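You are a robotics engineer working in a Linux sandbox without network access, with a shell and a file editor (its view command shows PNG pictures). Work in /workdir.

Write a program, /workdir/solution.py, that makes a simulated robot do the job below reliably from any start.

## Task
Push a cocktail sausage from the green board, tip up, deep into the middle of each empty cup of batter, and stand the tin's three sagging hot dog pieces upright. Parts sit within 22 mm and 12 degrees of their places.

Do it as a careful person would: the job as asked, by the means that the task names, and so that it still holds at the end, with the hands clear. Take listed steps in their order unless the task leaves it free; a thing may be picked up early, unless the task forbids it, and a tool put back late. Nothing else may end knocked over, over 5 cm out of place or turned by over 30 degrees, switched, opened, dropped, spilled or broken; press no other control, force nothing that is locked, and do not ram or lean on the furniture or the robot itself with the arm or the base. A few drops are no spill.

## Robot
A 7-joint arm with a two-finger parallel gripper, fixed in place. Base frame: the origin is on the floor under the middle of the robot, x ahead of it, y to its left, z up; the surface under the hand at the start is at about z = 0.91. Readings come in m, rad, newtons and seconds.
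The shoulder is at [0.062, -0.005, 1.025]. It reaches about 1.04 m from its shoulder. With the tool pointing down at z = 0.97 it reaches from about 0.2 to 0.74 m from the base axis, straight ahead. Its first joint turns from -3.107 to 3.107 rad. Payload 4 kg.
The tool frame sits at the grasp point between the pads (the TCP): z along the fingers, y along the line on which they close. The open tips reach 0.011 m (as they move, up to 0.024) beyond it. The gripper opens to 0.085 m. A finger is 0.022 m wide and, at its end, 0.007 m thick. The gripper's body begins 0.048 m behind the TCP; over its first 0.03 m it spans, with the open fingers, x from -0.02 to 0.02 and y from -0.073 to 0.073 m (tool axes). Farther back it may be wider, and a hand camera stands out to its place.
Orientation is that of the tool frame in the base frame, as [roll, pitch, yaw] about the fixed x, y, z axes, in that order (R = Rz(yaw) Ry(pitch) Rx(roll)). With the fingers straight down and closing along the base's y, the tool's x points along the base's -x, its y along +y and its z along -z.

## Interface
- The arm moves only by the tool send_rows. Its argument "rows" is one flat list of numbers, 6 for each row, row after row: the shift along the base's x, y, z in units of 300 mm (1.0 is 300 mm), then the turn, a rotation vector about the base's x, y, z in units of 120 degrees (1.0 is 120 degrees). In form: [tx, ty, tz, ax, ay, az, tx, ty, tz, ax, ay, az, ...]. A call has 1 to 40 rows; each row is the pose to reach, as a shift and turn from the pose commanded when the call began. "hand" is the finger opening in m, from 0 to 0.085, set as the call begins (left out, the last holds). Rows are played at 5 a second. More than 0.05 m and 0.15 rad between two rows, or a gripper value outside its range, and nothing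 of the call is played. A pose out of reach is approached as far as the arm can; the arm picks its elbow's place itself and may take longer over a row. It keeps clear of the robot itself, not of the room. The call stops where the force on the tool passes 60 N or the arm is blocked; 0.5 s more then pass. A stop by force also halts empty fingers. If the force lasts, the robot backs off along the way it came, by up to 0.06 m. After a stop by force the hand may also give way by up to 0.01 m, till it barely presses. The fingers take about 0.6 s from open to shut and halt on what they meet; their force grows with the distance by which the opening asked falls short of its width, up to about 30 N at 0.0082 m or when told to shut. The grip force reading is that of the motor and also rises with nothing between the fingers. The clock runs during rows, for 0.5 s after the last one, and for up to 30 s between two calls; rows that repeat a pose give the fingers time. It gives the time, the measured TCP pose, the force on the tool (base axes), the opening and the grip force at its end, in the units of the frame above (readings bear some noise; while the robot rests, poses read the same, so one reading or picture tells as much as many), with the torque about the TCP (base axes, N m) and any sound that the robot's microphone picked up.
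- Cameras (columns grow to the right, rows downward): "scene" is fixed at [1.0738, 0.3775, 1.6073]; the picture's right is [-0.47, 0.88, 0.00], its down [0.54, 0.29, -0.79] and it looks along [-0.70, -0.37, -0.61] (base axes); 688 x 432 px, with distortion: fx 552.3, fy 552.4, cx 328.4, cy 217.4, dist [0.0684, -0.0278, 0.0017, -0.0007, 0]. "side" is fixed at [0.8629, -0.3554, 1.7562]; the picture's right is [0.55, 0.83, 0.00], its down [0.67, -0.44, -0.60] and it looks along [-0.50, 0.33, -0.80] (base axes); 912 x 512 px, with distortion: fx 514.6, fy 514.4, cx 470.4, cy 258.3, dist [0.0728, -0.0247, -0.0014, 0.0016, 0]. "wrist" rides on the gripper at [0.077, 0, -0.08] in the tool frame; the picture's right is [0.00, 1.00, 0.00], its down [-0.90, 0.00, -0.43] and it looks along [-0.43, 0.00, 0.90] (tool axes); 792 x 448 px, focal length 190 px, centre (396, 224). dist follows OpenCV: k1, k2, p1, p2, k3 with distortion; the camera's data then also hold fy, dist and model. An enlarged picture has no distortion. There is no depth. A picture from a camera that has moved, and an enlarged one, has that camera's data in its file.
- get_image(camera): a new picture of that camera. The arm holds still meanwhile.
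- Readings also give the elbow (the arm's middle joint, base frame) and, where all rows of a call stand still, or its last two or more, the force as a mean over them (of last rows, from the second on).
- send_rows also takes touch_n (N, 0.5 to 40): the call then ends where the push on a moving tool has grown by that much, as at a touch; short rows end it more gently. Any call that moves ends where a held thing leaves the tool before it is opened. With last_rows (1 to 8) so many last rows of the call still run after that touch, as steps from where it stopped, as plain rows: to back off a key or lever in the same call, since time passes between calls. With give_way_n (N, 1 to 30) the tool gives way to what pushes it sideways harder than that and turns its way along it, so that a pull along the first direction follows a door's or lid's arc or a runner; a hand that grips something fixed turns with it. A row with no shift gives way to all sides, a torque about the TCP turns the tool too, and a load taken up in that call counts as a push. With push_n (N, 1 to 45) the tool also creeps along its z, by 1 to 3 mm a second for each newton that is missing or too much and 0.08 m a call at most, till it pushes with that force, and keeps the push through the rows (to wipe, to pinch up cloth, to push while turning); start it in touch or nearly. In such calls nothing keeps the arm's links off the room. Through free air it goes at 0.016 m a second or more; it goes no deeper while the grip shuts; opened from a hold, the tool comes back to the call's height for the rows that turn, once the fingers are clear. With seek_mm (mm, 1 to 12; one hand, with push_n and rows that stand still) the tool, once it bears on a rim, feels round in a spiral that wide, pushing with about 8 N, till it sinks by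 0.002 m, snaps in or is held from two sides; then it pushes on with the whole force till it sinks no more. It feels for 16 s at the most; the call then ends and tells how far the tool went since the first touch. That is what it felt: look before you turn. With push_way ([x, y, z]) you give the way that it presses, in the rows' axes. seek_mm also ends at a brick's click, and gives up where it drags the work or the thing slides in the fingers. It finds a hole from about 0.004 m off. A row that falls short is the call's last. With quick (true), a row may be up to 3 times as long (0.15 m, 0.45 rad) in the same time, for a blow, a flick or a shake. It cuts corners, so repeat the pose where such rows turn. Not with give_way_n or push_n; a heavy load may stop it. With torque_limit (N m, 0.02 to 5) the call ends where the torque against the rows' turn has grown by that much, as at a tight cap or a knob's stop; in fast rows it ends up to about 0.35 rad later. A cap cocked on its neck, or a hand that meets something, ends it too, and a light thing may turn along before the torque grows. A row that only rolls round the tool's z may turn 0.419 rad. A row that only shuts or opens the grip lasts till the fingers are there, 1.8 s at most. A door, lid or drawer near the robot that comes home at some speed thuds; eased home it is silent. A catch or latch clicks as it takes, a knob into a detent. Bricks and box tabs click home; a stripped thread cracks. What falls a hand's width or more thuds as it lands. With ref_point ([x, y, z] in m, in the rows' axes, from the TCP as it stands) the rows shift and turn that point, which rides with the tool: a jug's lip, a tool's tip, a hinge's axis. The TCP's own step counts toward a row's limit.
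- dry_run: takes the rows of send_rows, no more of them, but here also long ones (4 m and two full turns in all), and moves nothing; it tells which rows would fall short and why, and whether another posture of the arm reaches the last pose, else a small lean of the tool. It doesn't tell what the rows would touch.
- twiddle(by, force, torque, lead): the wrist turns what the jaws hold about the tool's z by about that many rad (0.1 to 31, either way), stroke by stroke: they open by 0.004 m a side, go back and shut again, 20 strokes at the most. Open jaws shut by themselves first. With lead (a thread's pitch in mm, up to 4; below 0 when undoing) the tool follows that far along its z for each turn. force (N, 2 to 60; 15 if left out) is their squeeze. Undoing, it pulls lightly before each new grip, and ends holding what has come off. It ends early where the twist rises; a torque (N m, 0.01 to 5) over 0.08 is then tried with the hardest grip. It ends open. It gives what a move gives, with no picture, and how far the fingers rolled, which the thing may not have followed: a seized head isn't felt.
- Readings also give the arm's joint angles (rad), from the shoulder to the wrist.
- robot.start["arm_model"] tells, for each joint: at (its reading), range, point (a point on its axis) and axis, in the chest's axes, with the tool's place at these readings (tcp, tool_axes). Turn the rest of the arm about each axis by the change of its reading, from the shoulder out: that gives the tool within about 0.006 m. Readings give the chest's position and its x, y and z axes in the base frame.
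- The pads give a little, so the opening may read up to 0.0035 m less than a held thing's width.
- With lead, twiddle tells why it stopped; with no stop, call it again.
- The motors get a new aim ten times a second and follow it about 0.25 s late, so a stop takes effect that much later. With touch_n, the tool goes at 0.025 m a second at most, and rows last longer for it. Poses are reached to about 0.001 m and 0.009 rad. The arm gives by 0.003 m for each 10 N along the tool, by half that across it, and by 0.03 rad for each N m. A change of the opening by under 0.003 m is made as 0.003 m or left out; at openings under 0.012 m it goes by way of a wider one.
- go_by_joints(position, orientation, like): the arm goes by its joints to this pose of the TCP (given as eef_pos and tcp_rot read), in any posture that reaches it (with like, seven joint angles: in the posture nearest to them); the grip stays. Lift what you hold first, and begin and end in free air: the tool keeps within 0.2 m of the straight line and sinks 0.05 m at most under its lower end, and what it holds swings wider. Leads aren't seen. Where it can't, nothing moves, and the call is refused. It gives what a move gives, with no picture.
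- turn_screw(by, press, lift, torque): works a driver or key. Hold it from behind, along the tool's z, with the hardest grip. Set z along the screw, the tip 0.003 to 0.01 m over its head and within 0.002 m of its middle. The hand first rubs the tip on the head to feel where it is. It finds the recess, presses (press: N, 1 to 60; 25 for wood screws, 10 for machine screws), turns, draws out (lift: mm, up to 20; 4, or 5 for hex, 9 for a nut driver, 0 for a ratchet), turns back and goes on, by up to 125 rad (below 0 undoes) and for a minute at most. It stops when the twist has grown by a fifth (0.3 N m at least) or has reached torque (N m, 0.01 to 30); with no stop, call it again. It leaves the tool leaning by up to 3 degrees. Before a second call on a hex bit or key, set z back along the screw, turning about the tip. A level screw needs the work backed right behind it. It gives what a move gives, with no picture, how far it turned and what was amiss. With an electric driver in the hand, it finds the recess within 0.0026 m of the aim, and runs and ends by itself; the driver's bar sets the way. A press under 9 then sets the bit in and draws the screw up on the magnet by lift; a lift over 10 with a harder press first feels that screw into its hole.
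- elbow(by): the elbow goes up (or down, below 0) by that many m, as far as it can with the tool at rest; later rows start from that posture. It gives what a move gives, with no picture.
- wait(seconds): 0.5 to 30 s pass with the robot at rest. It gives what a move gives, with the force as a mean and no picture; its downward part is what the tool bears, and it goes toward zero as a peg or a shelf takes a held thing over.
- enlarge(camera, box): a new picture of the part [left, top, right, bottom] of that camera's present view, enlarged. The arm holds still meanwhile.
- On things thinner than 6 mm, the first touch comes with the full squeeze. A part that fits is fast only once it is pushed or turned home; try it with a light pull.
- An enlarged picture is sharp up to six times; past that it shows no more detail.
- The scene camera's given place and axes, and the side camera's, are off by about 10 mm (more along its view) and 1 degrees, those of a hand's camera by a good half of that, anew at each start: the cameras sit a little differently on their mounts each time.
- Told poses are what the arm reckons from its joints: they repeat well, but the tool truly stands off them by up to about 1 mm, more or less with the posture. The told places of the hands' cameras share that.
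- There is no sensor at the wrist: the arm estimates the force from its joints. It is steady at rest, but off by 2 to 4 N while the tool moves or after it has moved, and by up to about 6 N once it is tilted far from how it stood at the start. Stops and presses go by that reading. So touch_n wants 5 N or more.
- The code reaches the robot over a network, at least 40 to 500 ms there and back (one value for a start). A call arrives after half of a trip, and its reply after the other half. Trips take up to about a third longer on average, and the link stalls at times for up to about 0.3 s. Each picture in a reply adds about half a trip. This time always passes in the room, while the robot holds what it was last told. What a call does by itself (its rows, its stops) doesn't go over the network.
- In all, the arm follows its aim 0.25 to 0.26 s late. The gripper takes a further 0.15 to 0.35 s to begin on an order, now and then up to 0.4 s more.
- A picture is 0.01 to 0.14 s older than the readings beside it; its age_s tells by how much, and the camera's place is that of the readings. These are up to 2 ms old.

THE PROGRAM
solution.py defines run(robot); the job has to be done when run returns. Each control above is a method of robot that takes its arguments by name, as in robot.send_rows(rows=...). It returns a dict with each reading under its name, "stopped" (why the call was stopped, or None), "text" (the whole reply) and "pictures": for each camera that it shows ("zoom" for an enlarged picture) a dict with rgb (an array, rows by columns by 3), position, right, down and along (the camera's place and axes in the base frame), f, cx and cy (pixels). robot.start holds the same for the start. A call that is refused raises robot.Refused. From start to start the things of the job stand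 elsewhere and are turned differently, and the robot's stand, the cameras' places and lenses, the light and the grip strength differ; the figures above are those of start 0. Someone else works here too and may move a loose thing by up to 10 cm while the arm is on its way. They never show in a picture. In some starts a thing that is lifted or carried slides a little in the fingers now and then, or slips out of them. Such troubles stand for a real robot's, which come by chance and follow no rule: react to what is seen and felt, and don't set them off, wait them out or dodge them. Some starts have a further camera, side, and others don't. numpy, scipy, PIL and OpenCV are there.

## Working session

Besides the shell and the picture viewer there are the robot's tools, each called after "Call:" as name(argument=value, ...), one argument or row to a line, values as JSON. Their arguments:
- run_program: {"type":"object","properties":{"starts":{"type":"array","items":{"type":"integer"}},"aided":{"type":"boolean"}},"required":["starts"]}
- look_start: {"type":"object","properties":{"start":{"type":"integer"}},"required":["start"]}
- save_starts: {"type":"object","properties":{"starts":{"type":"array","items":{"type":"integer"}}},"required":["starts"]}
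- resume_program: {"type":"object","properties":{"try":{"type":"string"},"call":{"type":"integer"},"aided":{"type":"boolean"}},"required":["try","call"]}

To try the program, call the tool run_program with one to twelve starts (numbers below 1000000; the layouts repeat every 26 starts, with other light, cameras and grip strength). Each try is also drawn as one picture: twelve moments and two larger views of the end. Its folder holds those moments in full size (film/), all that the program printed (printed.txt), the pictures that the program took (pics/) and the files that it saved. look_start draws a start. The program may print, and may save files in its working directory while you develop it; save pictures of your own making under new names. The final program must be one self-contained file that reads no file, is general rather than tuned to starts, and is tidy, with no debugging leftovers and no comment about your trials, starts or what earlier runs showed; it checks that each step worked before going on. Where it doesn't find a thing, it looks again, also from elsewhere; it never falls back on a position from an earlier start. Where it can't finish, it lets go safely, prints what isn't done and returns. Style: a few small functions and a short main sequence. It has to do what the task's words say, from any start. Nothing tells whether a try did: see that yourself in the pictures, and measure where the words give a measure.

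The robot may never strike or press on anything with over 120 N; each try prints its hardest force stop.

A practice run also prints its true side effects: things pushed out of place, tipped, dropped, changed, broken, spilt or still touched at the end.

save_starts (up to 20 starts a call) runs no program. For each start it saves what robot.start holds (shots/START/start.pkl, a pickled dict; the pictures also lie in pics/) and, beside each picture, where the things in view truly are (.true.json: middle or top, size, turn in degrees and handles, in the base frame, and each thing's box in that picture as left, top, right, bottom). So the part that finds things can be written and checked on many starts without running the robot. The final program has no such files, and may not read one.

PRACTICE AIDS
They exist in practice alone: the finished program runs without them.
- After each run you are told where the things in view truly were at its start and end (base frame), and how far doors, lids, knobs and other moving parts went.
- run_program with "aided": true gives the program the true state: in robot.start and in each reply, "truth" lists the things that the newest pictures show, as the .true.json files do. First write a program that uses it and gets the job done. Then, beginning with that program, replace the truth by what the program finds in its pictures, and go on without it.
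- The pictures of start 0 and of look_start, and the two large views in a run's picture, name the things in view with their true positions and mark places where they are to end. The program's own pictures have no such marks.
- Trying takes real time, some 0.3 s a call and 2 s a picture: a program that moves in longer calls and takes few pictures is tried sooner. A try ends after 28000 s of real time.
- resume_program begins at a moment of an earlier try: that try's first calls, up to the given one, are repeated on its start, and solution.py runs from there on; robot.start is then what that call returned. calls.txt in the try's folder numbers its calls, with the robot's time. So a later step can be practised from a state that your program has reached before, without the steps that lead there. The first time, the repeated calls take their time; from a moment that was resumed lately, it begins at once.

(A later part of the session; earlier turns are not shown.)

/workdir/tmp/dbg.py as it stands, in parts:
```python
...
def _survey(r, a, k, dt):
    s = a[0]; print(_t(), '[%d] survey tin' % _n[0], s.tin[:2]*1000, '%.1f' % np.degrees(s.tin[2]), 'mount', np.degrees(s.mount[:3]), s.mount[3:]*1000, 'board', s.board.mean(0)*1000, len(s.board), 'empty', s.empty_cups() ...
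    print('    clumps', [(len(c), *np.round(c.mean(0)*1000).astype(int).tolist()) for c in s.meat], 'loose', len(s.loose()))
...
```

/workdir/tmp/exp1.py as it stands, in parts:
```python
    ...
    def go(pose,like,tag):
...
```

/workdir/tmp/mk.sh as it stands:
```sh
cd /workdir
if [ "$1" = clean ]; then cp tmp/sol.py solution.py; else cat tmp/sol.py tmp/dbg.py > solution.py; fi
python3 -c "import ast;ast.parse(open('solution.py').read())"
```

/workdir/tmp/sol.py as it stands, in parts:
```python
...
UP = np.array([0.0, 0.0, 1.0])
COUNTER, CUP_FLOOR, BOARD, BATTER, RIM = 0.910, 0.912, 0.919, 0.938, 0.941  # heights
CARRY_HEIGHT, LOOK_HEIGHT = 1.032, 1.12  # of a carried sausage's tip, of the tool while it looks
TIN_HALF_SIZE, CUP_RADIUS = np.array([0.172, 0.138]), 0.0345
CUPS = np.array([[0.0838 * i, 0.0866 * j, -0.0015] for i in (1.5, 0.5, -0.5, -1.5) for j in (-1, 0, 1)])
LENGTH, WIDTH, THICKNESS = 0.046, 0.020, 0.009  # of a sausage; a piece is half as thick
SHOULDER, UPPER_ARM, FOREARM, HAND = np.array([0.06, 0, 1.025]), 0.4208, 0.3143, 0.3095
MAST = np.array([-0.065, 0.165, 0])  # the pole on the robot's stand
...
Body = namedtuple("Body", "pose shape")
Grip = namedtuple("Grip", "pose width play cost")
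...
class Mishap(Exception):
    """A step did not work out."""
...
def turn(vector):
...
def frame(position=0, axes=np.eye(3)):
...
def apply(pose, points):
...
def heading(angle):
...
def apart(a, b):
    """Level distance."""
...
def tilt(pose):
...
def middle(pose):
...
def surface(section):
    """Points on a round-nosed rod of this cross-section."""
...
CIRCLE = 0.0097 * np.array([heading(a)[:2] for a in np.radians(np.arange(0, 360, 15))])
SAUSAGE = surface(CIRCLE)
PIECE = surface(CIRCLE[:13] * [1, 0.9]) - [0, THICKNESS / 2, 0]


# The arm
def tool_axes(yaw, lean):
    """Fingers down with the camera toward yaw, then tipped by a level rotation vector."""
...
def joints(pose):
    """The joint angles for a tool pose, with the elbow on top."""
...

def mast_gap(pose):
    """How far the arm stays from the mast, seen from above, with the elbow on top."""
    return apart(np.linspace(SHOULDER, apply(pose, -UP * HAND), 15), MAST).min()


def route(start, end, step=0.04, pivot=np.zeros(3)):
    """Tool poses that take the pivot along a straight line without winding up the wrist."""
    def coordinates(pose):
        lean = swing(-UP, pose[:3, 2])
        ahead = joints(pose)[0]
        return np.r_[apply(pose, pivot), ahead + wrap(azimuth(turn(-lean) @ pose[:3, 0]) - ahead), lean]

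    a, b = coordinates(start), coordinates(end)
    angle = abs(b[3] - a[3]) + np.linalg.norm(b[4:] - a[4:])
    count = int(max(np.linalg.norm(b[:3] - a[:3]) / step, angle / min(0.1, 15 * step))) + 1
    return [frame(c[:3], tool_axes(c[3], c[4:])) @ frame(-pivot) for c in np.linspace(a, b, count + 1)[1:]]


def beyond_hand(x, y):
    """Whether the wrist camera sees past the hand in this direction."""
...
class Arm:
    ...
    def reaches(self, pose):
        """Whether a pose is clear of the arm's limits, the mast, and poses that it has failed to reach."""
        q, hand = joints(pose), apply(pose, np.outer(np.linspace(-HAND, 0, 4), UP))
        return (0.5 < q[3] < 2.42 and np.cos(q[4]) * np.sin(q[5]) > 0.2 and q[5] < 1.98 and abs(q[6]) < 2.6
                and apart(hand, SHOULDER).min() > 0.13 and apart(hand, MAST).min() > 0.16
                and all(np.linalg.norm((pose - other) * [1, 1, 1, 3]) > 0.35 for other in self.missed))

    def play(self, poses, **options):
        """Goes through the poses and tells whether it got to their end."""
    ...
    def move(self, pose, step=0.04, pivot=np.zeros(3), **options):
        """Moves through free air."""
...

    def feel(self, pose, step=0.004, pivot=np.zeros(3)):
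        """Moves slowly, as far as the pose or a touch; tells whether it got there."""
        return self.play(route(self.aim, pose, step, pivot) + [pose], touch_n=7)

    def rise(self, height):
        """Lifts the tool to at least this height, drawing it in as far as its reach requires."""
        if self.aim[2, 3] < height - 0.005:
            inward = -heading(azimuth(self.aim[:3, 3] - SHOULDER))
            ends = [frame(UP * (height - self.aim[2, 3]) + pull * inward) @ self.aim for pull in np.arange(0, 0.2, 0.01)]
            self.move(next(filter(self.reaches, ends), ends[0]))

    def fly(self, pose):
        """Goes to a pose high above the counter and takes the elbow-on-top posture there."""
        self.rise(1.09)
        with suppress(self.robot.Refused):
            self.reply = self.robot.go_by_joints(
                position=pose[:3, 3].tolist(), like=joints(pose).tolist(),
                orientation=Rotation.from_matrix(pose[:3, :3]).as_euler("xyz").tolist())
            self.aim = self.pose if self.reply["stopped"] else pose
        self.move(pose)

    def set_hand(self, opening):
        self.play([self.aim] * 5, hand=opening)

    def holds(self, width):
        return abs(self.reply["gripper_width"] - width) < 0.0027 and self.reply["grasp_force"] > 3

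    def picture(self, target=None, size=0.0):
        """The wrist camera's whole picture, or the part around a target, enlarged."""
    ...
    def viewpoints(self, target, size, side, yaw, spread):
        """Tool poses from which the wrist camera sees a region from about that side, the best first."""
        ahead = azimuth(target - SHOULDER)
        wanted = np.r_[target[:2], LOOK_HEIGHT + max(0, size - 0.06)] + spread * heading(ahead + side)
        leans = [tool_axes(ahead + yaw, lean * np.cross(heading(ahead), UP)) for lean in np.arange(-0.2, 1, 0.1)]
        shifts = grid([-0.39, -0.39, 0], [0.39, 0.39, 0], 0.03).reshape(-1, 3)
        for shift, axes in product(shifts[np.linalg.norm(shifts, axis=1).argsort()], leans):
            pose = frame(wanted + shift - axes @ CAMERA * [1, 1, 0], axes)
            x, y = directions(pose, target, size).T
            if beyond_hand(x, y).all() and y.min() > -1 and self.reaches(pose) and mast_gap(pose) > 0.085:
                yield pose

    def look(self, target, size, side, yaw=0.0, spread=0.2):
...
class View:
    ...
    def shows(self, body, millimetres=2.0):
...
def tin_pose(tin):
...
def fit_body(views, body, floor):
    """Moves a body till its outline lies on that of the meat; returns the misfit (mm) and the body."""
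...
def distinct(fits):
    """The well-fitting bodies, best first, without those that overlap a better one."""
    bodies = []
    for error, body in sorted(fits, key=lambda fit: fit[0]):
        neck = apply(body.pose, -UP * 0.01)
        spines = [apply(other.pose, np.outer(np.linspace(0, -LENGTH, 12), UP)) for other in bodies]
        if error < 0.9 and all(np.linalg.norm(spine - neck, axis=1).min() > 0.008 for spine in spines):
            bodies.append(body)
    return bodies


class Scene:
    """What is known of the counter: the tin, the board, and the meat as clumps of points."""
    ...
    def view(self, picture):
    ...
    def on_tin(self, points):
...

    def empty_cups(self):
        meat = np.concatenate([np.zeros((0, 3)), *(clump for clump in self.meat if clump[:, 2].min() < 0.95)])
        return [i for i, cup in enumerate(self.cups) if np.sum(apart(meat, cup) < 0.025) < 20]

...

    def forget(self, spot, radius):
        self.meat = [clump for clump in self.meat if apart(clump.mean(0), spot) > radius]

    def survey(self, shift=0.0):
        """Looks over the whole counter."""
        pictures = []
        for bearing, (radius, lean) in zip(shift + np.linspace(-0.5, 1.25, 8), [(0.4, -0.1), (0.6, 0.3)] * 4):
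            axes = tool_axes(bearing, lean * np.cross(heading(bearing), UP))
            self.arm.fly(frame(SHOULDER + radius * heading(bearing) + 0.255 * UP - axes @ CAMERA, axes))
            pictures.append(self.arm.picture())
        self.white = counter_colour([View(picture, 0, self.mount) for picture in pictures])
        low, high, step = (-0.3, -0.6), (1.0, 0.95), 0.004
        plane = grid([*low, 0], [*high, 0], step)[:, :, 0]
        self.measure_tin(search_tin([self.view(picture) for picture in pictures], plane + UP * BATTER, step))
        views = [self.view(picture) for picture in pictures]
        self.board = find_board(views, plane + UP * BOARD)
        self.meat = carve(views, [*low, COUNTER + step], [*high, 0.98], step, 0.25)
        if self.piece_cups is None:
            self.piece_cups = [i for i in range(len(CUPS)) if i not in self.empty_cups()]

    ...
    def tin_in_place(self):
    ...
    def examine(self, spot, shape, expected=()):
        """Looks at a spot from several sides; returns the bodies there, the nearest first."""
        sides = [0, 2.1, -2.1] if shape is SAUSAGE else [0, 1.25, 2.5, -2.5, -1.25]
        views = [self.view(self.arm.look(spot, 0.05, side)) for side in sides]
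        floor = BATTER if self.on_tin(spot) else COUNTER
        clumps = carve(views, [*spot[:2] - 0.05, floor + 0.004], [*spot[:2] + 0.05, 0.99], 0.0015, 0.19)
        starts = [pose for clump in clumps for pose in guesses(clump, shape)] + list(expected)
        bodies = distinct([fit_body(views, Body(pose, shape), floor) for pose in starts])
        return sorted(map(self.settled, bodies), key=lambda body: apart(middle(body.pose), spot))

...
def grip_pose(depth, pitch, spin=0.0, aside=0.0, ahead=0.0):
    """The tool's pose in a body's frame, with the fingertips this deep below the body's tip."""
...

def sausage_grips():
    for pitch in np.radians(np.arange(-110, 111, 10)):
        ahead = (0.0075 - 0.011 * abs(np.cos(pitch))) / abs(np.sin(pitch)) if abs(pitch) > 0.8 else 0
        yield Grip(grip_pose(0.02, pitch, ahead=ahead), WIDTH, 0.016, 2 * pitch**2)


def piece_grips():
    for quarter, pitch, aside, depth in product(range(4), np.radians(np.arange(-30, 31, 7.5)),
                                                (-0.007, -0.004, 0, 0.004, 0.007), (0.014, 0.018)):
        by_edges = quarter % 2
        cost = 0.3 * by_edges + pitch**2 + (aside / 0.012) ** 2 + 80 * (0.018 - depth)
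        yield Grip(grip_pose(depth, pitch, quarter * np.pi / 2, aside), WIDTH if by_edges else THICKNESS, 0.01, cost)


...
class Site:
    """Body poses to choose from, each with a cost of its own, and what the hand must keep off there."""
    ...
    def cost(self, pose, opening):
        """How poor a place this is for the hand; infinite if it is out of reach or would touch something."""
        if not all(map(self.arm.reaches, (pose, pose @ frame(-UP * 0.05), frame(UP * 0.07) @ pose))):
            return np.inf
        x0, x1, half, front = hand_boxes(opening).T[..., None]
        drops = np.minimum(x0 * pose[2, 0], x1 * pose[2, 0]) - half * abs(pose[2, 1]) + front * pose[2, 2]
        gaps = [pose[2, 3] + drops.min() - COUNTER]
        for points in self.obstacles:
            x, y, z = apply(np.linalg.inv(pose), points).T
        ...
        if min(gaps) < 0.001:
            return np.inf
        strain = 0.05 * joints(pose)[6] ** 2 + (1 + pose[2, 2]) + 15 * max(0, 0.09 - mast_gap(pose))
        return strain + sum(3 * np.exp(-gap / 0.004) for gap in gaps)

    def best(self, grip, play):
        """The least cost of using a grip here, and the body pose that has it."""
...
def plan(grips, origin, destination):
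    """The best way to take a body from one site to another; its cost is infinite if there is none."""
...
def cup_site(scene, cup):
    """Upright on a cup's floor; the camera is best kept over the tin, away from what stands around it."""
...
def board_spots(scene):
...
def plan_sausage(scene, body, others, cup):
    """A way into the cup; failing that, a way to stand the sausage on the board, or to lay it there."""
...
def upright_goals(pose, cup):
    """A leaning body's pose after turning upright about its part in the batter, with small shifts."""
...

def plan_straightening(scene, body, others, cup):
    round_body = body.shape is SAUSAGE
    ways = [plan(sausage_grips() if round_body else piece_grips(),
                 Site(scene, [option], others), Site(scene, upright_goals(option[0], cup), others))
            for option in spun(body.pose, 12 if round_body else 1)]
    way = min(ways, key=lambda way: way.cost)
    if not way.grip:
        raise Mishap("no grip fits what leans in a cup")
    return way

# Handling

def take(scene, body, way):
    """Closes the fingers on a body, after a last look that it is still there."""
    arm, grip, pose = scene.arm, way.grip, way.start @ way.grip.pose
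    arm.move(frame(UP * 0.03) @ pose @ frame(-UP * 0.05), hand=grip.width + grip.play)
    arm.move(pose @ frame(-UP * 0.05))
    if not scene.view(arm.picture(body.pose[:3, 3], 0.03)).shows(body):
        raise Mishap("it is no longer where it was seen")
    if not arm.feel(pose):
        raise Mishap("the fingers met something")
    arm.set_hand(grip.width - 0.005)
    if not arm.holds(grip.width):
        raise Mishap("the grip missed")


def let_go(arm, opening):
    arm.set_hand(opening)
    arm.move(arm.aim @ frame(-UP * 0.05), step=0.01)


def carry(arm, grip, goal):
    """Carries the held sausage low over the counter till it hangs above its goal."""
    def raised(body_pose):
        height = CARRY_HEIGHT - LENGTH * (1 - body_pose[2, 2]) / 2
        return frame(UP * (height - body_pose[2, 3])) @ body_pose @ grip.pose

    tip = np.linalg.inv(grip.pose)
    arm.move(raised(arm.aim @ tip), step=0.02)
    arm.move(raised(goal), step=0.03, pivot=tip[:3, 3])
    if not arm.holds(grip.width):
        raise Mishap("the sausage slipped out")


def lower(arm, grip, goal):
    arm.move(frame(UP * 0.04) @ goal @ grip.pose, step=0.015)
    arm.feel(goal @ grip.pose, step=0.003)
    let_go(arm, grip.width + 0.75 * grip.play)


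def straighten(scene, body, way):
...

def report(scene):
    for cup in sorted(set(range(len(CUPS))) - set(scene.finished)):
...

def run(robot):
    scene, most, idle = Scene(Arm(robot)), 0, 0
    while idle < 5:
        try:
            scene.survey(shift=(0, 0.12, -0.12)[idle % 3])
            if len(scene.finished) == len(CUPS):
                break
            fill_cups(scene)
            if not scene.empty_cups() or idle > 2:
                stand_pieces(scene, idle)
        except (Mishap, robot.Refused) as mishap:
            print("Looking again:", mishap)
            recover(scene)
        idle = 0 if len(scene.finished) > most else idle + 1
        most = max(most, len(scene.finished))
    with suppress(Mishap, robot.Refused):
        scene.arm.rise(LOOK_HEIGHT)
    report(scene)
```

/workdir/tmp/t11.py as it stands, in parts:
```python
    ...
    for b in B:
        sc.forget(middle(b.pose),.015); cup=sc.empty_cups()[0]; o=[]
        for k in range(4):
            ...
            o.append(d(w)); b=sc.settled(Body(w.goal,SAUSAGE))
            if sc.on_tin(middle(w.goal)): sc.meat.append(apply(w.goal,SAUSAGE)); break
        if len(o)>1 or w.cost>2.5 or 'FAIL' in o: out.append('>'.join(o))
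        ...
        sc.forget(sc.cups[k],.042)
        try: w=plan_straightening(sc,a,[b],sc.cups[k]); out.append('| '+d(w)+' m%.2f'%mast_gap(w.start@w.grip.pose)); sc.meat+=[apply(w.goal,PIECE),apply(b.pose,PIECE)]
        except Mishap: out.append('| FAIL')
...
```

```bash
cd /workdir && cp tmp/sol.py tmp/sol_v1.py && python3 - <<'EOF'
s=open('tmp/sol.py').read()
def rep(a,b,n=1):
    global s
    assert s.count(a)>=1,a
    s=s.replace(a,b)
def between(a,b,new):
    global s
    i=s.index(a); j=s.index(b,i); s=s[:i]+new+s[j:]
rep("return (0.5 < q[3] < 2.42 and np.cos(q[4]) * np.sin(q[5]) > 0.2 and q[5] < 1.98 and abs(q[6]) < 2.6\n                and apart(hand, SHOULDER)",
    "return (abs(q[0]) < 2 and 0.5 < q[3] < 2.42 and np.cos(q[4]) * np.sin(q[5]) > 0.2 and q[5] < 1.98\n                and abs(q[6]) < 2.6 and apart(hand, SHOULDER)")
between("    def fly(self, pose):","    def set_hand",'''    def fly(self, pose):
        """Goes to a pose high above the counter, by the joints as far as they can, to keep the elbow on top."""
        self.rise(1.09)
        aside = frame(SHOULDER, turn(0.3 * UP * (0.7 - joints(pose)[0]))) @ frame(-SHOULDER) @ pose
        home = frame(SHOULDER + 0.35 * heading(0.7) + 0.1 * UP, tool_axes(0.7, 0 * UP))
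        for stop in (pose, aside, home):
            with suppress(self.robot.Refused):
                self.reply = self.robot.go_by_joints(
                    position=stop[:3, 3].tolist(), like=joints(stop).tolist(),
                    orientation=Rotation.from_matrix(stop[:3, :3]).as_euler("xyz").tolist())
                self.aim = self.pose if self.reply["stopped"] else stop
                break
        self.move(pose)

''')
rep("if beyond_hand(x, y).all() and y.min() > -1 and self.reaches(pose) and mast_gap(pose) > 0.085:","if beyond_hand(x, y).all() and y.min() > -1 and self.reaches(pose) and not cramp(pose):")
between("def mast_gap(pose):","def route",'''def cramp(pose):
    """Above zero where the arm nears the mast, or where the upper arm stands so steeply that the elbow may wander."""
    mast_gap = apart(np.linspace(SHOULDER, apply(pose, -UP * HAND), 15), MAST).min()
    return 15 * max(0, 0.1 - mast_gap) + 10 * max(0, 0.08 - joints(pose)[1])


''')
rep("(1 + pose[2, 2]) + 15 * max(0, 0.09 - mast_gap(pose))","(1 + pose[2, 2]) + cramp(frame(UP * 0.07) @ pose)")
rep("[(0.4, -0.1), (0.6, 0.3)]","[(0.41, -0.1), (0.6, 0.3)]")
rep('''    """The well-fitting bodies, best first, without those that overlap a better one."""
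    bodies = []
    for error, body in sorted(fits, key=lambda fit: fit[0]):''','''    """The well-fitting bodies without those that overlap a better one; tip down has to fit clearly better."""
    bodies = []
    for error, body in sorted(fits, key=lambda fit: fit[0] * (1.5 if tilt(fit[1].pose) > 130 else 1)):''')
rep('''        bodies = distinct([fit_body(views, Body(pose, shape), floor) for pose in starts])
''','''        fits = [fit_body(views, Body(pose, shape), floor) for pose in starts]
        if shape is SAUSAGE:
            fits += [fit_body(views, Body(body.pose @ END_FOR_END, shape), floor) for _, body in fits]
        bodies = distinct(fits)
''')
rep("PIECE = surface(CIRCLE[:13] * [1, 0.9]) - [0, THICKNESS / 2, 0]\n","PIECE = surface(CIRCLE[:13] * [1, 0.9]) - [0, THICKNESS / 2, 0]\nEND_FOR_END = frame(-UP * LENGTH, np.diag([1, -1, -1]))\n")
between("def sausage_grips():","def piece_grips",'''def sausage_grips():
    for pitch in np.radians(np.arange(-170, 181, 10)):
        ahead = (0.0075 - 0.011 * abs(np.cos(pitch))) / abs(np.sin(pitch)) if abs(np.sin(pitch)) > 0.72 else 0
        yield Grip(grip_pose(0.02 if abs(pitch) < 2 else LENGTH - 0.02, pitch, ahead=ahead), WIDTH, 0.016, 2 * pitch**2)


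''')
between("    def empty_cups(self):","    def forget",'''    def meat_in(self, cup):
        return sum(np.sum(apart(clump, self.cups[cup]) < 0.025) for clump in self.meat if clump[:, 2].min() < 0.95) > 20

    def open_cups(self):
        """The cups that still need a sausage, those farthest from the board first."""
        cups = set(range(len(CUPS))) - {*self.piece_cups, *self.finished}
        return sorted(cups, key=lambda cup: -apart(self.cups[cup], self.board.mean(0)))

    def loose(self):
        """The middles of the sausage-sized clumps that are not in their place: on the tin first, then the tallest."""
        taken = self.cups[[*self.piece_cups, *self.finished]]
        clumps = [clump[apart(clump[:, None], taken).min(1, initial=1) > 0.04] for clump in self.meat]
        clumps = [clump for clump in clumps if 50 < len(clump) < 900 and clump[:, 2].min() < RIM + 0.005]
        clumps.sort(key=lambda clump: (not self.on_tin(clump.mean(0)), -np.percentile(clump[:, 2], 80)))
        return [clump.mean(0) for clump in clumps]

''')
rep("[i for i in range(len(CUPS)) if i not in self.empty_cups()]","[cup for cup in range(len(CUPS)) if self.meat_in(cup)]")
between("def plan_straightening","# Handling",'''def plan_straightening(scene, body, others, cup):
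    way = plan(piece_grips(), Site(scene, [(body.pose, 0)], others), Site(scene, upright_goals(body.pose, cup), others))
    if not way.grip:
        raise Mishap("no grip fits a sagging piece")
    return way


''')
between("# Handling","def report",'''# Handling

def take(scene, body, way):
    """Closes the fingers on a body, after a last look that it is still there."""
    arm, grip, pose = scene.arm, way.grip, way.start @ way.grip.pose
    near = pose @ frame(-UP * 0.05)
    arm.move(frame(UP * max(0.01, 1.04 - near[2, 3])) @ near, hand=grip.width + grip.play)
    arm.move(near)
    if not scene.view(arm.picture(body.pose[:3, 3], 0.03)).shows(body):
        raise Mishap("it is no longer where it was seen")
    if not arm.feel(pose):
        arm.missed.append(pose)
        raise Mishap("the fingers met something")
    arm.set_hand(grip.width - 0.005)
    if not arm.holds(grip.width):
        raise Mishap("the grip missed")


def let_go(arm, opening):
    arm.set_hand(opening)
    arm.move(arm.aim @ frame(-UP * 0.05), step=0.01)


def carry(arm, grip, goal):
    """Carries the held sausage low over the counter till it hangs above its goal."""
    def raised(body_pose):
        height = CARRY_HEIGHT - LENGTH * (1 - body_pose[2, 2]) / 2
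        return frame(UP * (height - body_pose[2, 3])) @ body_pose @ grip.pose

    tip = np.linalg.inv(grip.pose)
    arm.move(raised(arm.aim @ tip), step=0.02)
    arm.move(raised(goal), step=0.03, pivot=tip[:3, 3])
    if not arm.holds(grip.width):
        raise Mishap("the sausage slipped out")


def lower(arm, grip, goal):
    arm.move(frame(UP * 0.04) @ goal @ grip.pose, step=0.015)
    arm.feel(goal @ grip.pose, step=0.003)
    let_go(arm, grip.width + 0.75 * grip.play)


def shift_sausage(scene, body, others, cup):
    """Brings a sausage into a cup, or onto the board if it has to be turned; returns where it was let go."""
    way = plan_sausage(scene, body, others, cup)
    take(scene, body, way)
    goal = way.goal
    carry(scene.arm, way.grip, goal)
    if scene.on_tin(middle(goal)) and not scene.tin_in_place():
        scene.survey()
        goal = cup_site(scene, cup).best(way.grip, way.grip.play / 2)[1]
        scene.arm.move(frame(UP * 0.12) @ goal @ way.grip.pose)
    lower(scene.arm, way.grip, goal)
    return goal


def plant(scene, spot):
    """Handles the sausage at a spot till it is seen to stand deep in the middle of a cup."""
    expected = []
    for _ in range(6):
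        bodies = scene.examine(spot, SAUSAGE, expected)
        scene.forget(spot, 0.02)
        if not bodies or apart(middle(bodies[0].pose), spot) > 0.03:
            return
        body, cup = bodies[0], scene.open_cups()[0]
        if scene.on_tin(middle(body.pose)):
            cup = min(scene.open_cups(), key=lambda cup: apart(scene.cups[cup], middle(body.pose)))
        if (tilt(body.pose) < 8 and body.pose[2, 3] < CUP_FLOOR + LENGTH + 0.006
                and apart(middle(body.pose), scene.cups[cup]) < 0.008):
            return scene.finish(cup, [body])
        expected = [shift_sausage(scene, body, bodies[1:], cup)]
        spot = middle(expected[0])
    raise Mishap("a sausage won't stand in its cup")


def straighten(scene, body, way):
    """Turns a piece upright in the batter and pushes it to the cup's floor; returns its new pose."""
    arm, grip, goal = scene.arm, way.grip, way.goal
    take(scene, body, way)
    arm.feel(goal @ grip.pose, pivot=apply(np.linalg.inv(grip.pose), -UP * 0.035))
    arm.feel(frame(UP * (CUP_FLOOR + LENGTH + 0.002 - goal[2, 3])) @ goal @ grip.pose, step=0.0015, tries=1)
    arm.play([frame(UP * 0.001) @ arm.pose])
    end = arm.pose @ np.linalg.inv(grip.pose)
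    let_go(arm, grip.width + grip.play / 2)
    return end


def stand_pieces(scene, cup):
    """Handles the two pieces in a cup till both are seen to stand upright."""
    centre, expected = scene.cups[cup], []
    for _ in range(5):
        bodies = [body for body in scene.examine(centre, PIECE, expected)
                  if apart(apply(body.pose, -UP * 0.04), centre) < CUP_RADIUS]
        if len(bodies) < 2:
            raise Mishap("the pieces in a cup can't be made out")
        scene.forget(centre, 0.042)
        worst, *others = sorted(bodies, key=lambda body: -tilt(body.pose))
        if tilt(worst.pose) < 12:
            return scene.finish(cup, bodies)
        straightened = straighten(scene, worst, plan_straightening(scene, worst, others, centre))
        expected = [straightened] + [body.pose for body in others]
    raise Mishap("a piece won't stay upright")


def free_hand(scene):
    """Lets go after a mishap; a sausage that hangs in the air is first set down, on the board if possible."""
    arm = scene.arm
    if arm.holds(WIDTH):
        if arm.aim[2, 3] > 1:
            meat = np.concatenate([scene.cups, *scene.meat])
            spot = max(board_spots(scene), key=lambda spot: apart(meat, spot).min())
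            with suppress(Mishap):
                arm.fly(frame([*spot[:2], 1.09], arm.aim[:3, :3]))
        arm.feel(frame([*arm.aim[:2, 3], BOARD], arm.aim[:3, :3]), tries=1)
    if arm.aim[2, 3] < 1.02:
        let_go(arm, min(0.085, arm.reply["gripper_width"] + 0.008))


''')
between("    def feel(","    def rise",'''    def feel(self, pose, step=0.004, pivot=np.zeros(3), tries=2):
        """Moves slowly, as far as the pose or a touch that comes again; tells whether it got there."""
        for _ in range(tries):
            self.play(route(self.aim, pose, step, pivot) + [pose], touch_n=7)
            if np.linalg.norm((self.aim - pose)[:3, 3]) < 0.002:
                return True
        return False

''')
rep('''    def survey(self''','''    def finish(self, cup, bodies):
        self.meat += [apply(body.pose, body.shape) for body in bodies]
        self.finished[cup] = bodies

    def survey(self''')
between("def run(robot):","    report(scene)",'''def run(robot):
    scene, most, idle = Scene(Arm(robot)), 0, 0
    while idle < 5:
        try:
            free_hand(scene)
            scene.survey(shift=(0, 0.12, -0.12)[idle % 3])
            if len(scene.finished) == len(CUPS):
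                break
            while scene.open_cups() and scene.loose():
                plant(scene, scene.loose()[0])
            if not scene.open_cups() or idle > 2:
                for cup in np.roll([cup for cup in scene.piece_cups if cup not in scene.finished], -idle):
                    stand_pieces(scene, int(cup))
        except (Mishap, robot.Refused) as mishap:
            print("Looking again:", mishap)
        idle = 0 if len(scene.finished) > most else idle + 1
        most = max(most, len(scene.finished))
    with suppress(Mishap, robot.Refused):
        free_hand(scene)
        scene.arm.rise(LOOK_HEIGHT)
''')
open('tmp/sol.py','w').write(s)
d=open('tmp/dbg.py').read()
d=d.replace("'empty', s.empty_cups()","'open', s.open_cups()")
open('tmp/dbg.py','w').write(d)
t=open('tmp/t11.py').read()
t=t.replace("sc.forget(middle(b.pose),.015); cup=sc.empty_cups()[0]","sc.forget(middle(b.pose),.015); sc.piece_cups=[7,8,11]; cup=sc.open_cups()[0]").replace("sc.meat.append(apply(w.goal,SAUSAGE)); break","sc.finish(cup,[b]); break").replace("' m%.2f'%mast_gap(w.start@w.grip.pose)","' m%.1f'%cramp(w.start@w.grip.pose)")
open('tmp/t11.py','w').write(t)
EOF
(python3 tmp/t11.py $(seq 0 12) > tmp/o1.txt 2>&1 & python3 tmp/t11.py $(seq 13 25) > tmp/o2.txt 2>&1; wait); cat tmp/o1.txt tmp/o2.txt
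```

```text
0 spread 60 [0.04 0.03 0.06 0.06] | c5.2 p30 w20 m0.0 | c2.3 p22 w9 m0.0 | c4.8 p8 w9 m0.0 5s
1 spread 60 [0.04 0.08 0.01 0.04] | c5.2 p30 w20 m0.0 | c2.3 p22 w9 m0.0 | c4.9 p8 w9 m0.0 5s
2 spread 57 [0.04 0.05 0.03 0.04] | c5.3 p30 w20 m0.0 | c2.2 p22 w9 m0.0 | c4.9 p22 w9 m0.0 5s
3 spread 45 [0.04 0.03 0.05 0.04] | c5.3 p30 w20 m0.0 | c2.3 p22 w9 m0.0 | c4.9 p22 w9 m0.0 5s
4 spread 52 [0.08 0.03 0.07 0.07] | c5.3 p30 w20 m0.0 | c2.3 p22 w9 m0.0 | c4.8 p8 w9 m0.0 5s
5 spread 45 [0.04 0.01 0.04 0.05] c4.0 p50 w20>c0.9 p0 w20 | c5.2 p30 w20 m0.0 | c2.3 p22 w9 m0.0 | c5.0 p22 w9 m0.1 5s
6 spread 52 [0.08 0.03 0.07 0.07] | c5.3 p30 w20 m0.0 | c2.3 p22 w9 m0.0 | c4.8 p8 w9 m0.0 5s
7 spread 45 [0.04 0.01 0.04 0.05] | c5.2 p30 w20 m0.0 | c2.3 p22 w9 m0.0 | c5.0 p22 w9 m0.1 5s
8 spread 60 [0.04 0.05 0.01 0.04] | c5.4 p0 w20 m0.0 | c2.3 p22 w9 m0.0 | c4.9 p30 w9 m0.0 5s
9 spread 52 [0.08 0.03 0.07 0.07] | c5.3 p30 w20 m0.0 | c2.3 p22 w9 m0.0 | c4.8 p8 w9 m0.0 5s
10 spread 57 [0.07 0.03 0.1  0.08] c2.6 p30 w20 c10.5 p70 w20>c4.2 p50 w20>c0.8 p0 w20 | c5.4 p8 w20 m0.0 | c2.8 p30 w9 m0.0 | c5.2 p8 w9 m0.0 6s
11 spread 43 [0.04 0.04 0.04 0.04] | c5.2 p30 w20 m0.0 | c2.3 p22 w9 m0.0 | c5.3 p22 w9 m0.4 5s
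12 spread 52 [0.08 0.03 0.07 0.07] c13.7 p100 w20>c3.9 p40 w20>c0.9 p0 w20 | c5.3 p30 w20 m0.0 | c2.3 p22 w9 m0.0 | c4.8 p8 w9 m0.0 7s
13 spread 42 [0.11 0.02 0.07 0.07] | c5.2 p15 w20 m0.0 | c2.3 p22 w9 m0.0 | c5.4 p15 w9 m0.4 5s
14 spread 45 [0.04 0.01 0.04 0.05] c4.5 p50 w20>c0.9 p0 w20 | c5.2 p30 w20 m0.0 | c2.3 p22 w9 m0.0 | c5.0 p22 w9 m0.1 5s
15 spread 60 [0.04 0.08 0.01 0.04] | c5.2 p30 w20 m0.0 | c2.3 p22 w9 m0.0 | c4.9 p8 w9 m0.0 5s
16 spread 46 [0.04 0.05 0.01 0.04] c12.4 p90 w20>c3.9 p40 w20>c0.9 p0 w20 | c5.3 p30 w20 m0.0 | c2.2 p22 w9 m0.0 | c4.9 p30 w9 m0.0 6s
17 spread 46 [0.08 0.01 0.1  0.1 ] c6.9 p60 w20>c0.9 p0 w20 | c5.3 p15 w20 m0.0 | c2.3 p22 w9 m0.0 | c4.9 p8 w9 m0.1 4s
18 spread 60 [0.04 0.08 0.01 0.04] | c5.2 p30 w20 m0.0 | c2.3 p22 w9 m0.0 | c4.9 p8 w9 m0.0 5s
19 spread 45 [0.04 0.03 0.05 0.04] c4.8 p60 w20>c0.9 p0 w20 | c5.3 p30 w20 m0.0 | c2.3 p22 w9 m0.0 | c4.9 p22 w9 m0.0 5s
20 spread 60 [0.04 0.08 0.01 0.04] | c5.2 p30 w20 m0.0 | c2.3 p22 w9 m0.0 | c4.9 p8 w9 m0.0 5s
21 spread 57 [0.04 0.05 0.03 0.04] c3.1 p30 w20 | c5.3 p30 w20 m0.0 | c2.2 p22 w9 m0.0 | c4.9 p22 w9 m0.0 5s
22 spread 45 [0.04 0.03 0.05 0.04] c12.4 p90 w20>c3.9 p40 w20>c0.9 p0 w20 | c5.3 p30 w20 m0.0 | c2.3 p22 w9 m0.0 | c4.9 p22 w9 m0.0 7s
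23 spread 45 [0.04 0.03 0.05 0.04] c12.3 p90 w20>c3.9 p40 w20>c0.9 p0 w20 | c5.3 p30 w20 m0.0 | c2.3 p22 w9 m0.0 | c4.9 p22 w9 m0.0 7s
24 spread 60 [0.08 0.04 0.1  0.11] c2.5 p30 w20 | c5.2 p15 w20 m0.0 | c2.3 p15 w9 m0.0 | c4.8 p8 w9 m0.0 4s
25 spread 60 [0.04 0.03 0.06 0.06] | c5.2 p30 w20 m0.0 | c2.3 p22 w9 m0.0 | c4.8 p8 w9 m0.0 5s
```

```bash
cd /workdir && python3 - <<'EOF'
s=open('tmp/sol.py').read()
a=s.index("    def feel("); b=s.index("    def rise")
s=s[:a]+'''    def feel(self, pose, step=0.004, pivot=np.zeros(3), tries=2):
        """Moves slowly, as far as the pose, a slip, or a touch that comes again; tells whether it got there."""
        width = self.reply["gripper_width"]
        for _ in range(tries):
            self.play(route(self.aim, pose, step, pivot) + [pose], touch_n=7)
            arrived = np.linalg.norm((self.aim - pose)[:3, 3]) < 0.002
            if arrived or self.reply["gripper_width"] < width - 0.002:
                break
        return arrived

'''+s[b:]
open('tmp/sol.py','w').write(s)
EOF
cat > tmp/drop.py <<'EOF'

import pickle
def run(robot):
    arm=Arm(robot); scene=Scene(arm); rng=np.random.default_rng(int(abs(robot.start['eef_pos'][0])*1e5)); log=[]
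    pics=[]; pic0=arm.picture
    def pic(*a):
        p=pic0(*a); pics.append(p); return p
    arm.picture=pic
    def truth(): return [t for t in robot.get_image(camera='wrist')['truth'] if t['name']!='hot dog piece']
    def rec(tag,**k):
        log.append(dict(tag=tag,pics=[{k:v for k,v in p.items()} for p in pics],truth=truth(),tin=scene.tin,mount=scene.mount,white=scene.white,**k)); pics.clear(); pickle.dump(log,open('log.pkl','wb'))
    scene.survey(); rec('survey')
    plate=max(scene.meat,key=len).mean(0); plate[2]=0.93
    def plate_views():
        pics.clear()
        for side in (0,1.25,2.5,-2.5,-1.25): arm.look(plate,0.1,side)
        rec('plate',plate=plate)
    plate_views()
    for k in range(6):
        try:
            spot=scene.loose()[0]; b=scene.examine(spot,SAUSAGE); scene.forget(spot,0.02)
            cup=scene.open_cups()[0]; way=plan_sausage(scene,b[0],b[1:],cup); take(scene,b[0],way)
            if k%2==0: aim=plate+rng.uniform(-0.06,0.06,3)*[1,1,0]
            else: aim=apply(tin_pose(scene.tin),rng.uniform([-0.14,-0.13,0],[0.14,0.06,0]))
            goal=way.start.copy(); goal[:2,3]=aim[:2]
            here=frame(UP*(CARRY_HEIGHT-way.start[2,3]))@way.start@way.grip.pose; arm.move(here,step=0.02)
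            path=route(here,frame(UP*(CARRY_HEIGHT-goal[2,3]))@goal@way.grip.pose,0.03)
            arm.play(path[:-3]); arm.play(path[-3:]+[path[-1]]*3,hand=0.03)
            arm.rise(1.12); T=[t for t in truth() if t['name']=='cocktail sausage']
            old=[t['centre'] for l in log for t in l['truth']]
            T=[t for t in T if min(np.linalg.norm(np.subtract(t['centre'],o)) for o in old)>0.004] or T
            t=min(T,key=lambda t:apart(np.array(t['centre']),aim)); print(k,np.round(aim[:2],2),t['centre'],t['tilt'])
            pics.clear(); spot=np.array(t['centre'])+rng.uniform(-0.008,0.008,3)*[1,1,0]; spot[2]=0.94
            for side in (0,1.25,2.5,-2.5,-1.25): arm.look(spot,0.05,side)
            rec('drop',spot=spot,t=t,k=k)
            if k%2==0: plate_views()
            if k==1: pics.clear(); scene.survey(); rec('survey'); scene.meat=[c for c in scene.meat if not scene.on_tin(c.mean(0)) and apart(c.mean(0),plate)>0.12]
        except (Mishap,robot.Refused) as e: print('mishap',e); free_hand(scene)
    pics.clear(); scene.survey(); rec('survey')
EOF
cat tmp/sol.py tmp/drop.py > solution.py
```

```text
(no output)
```

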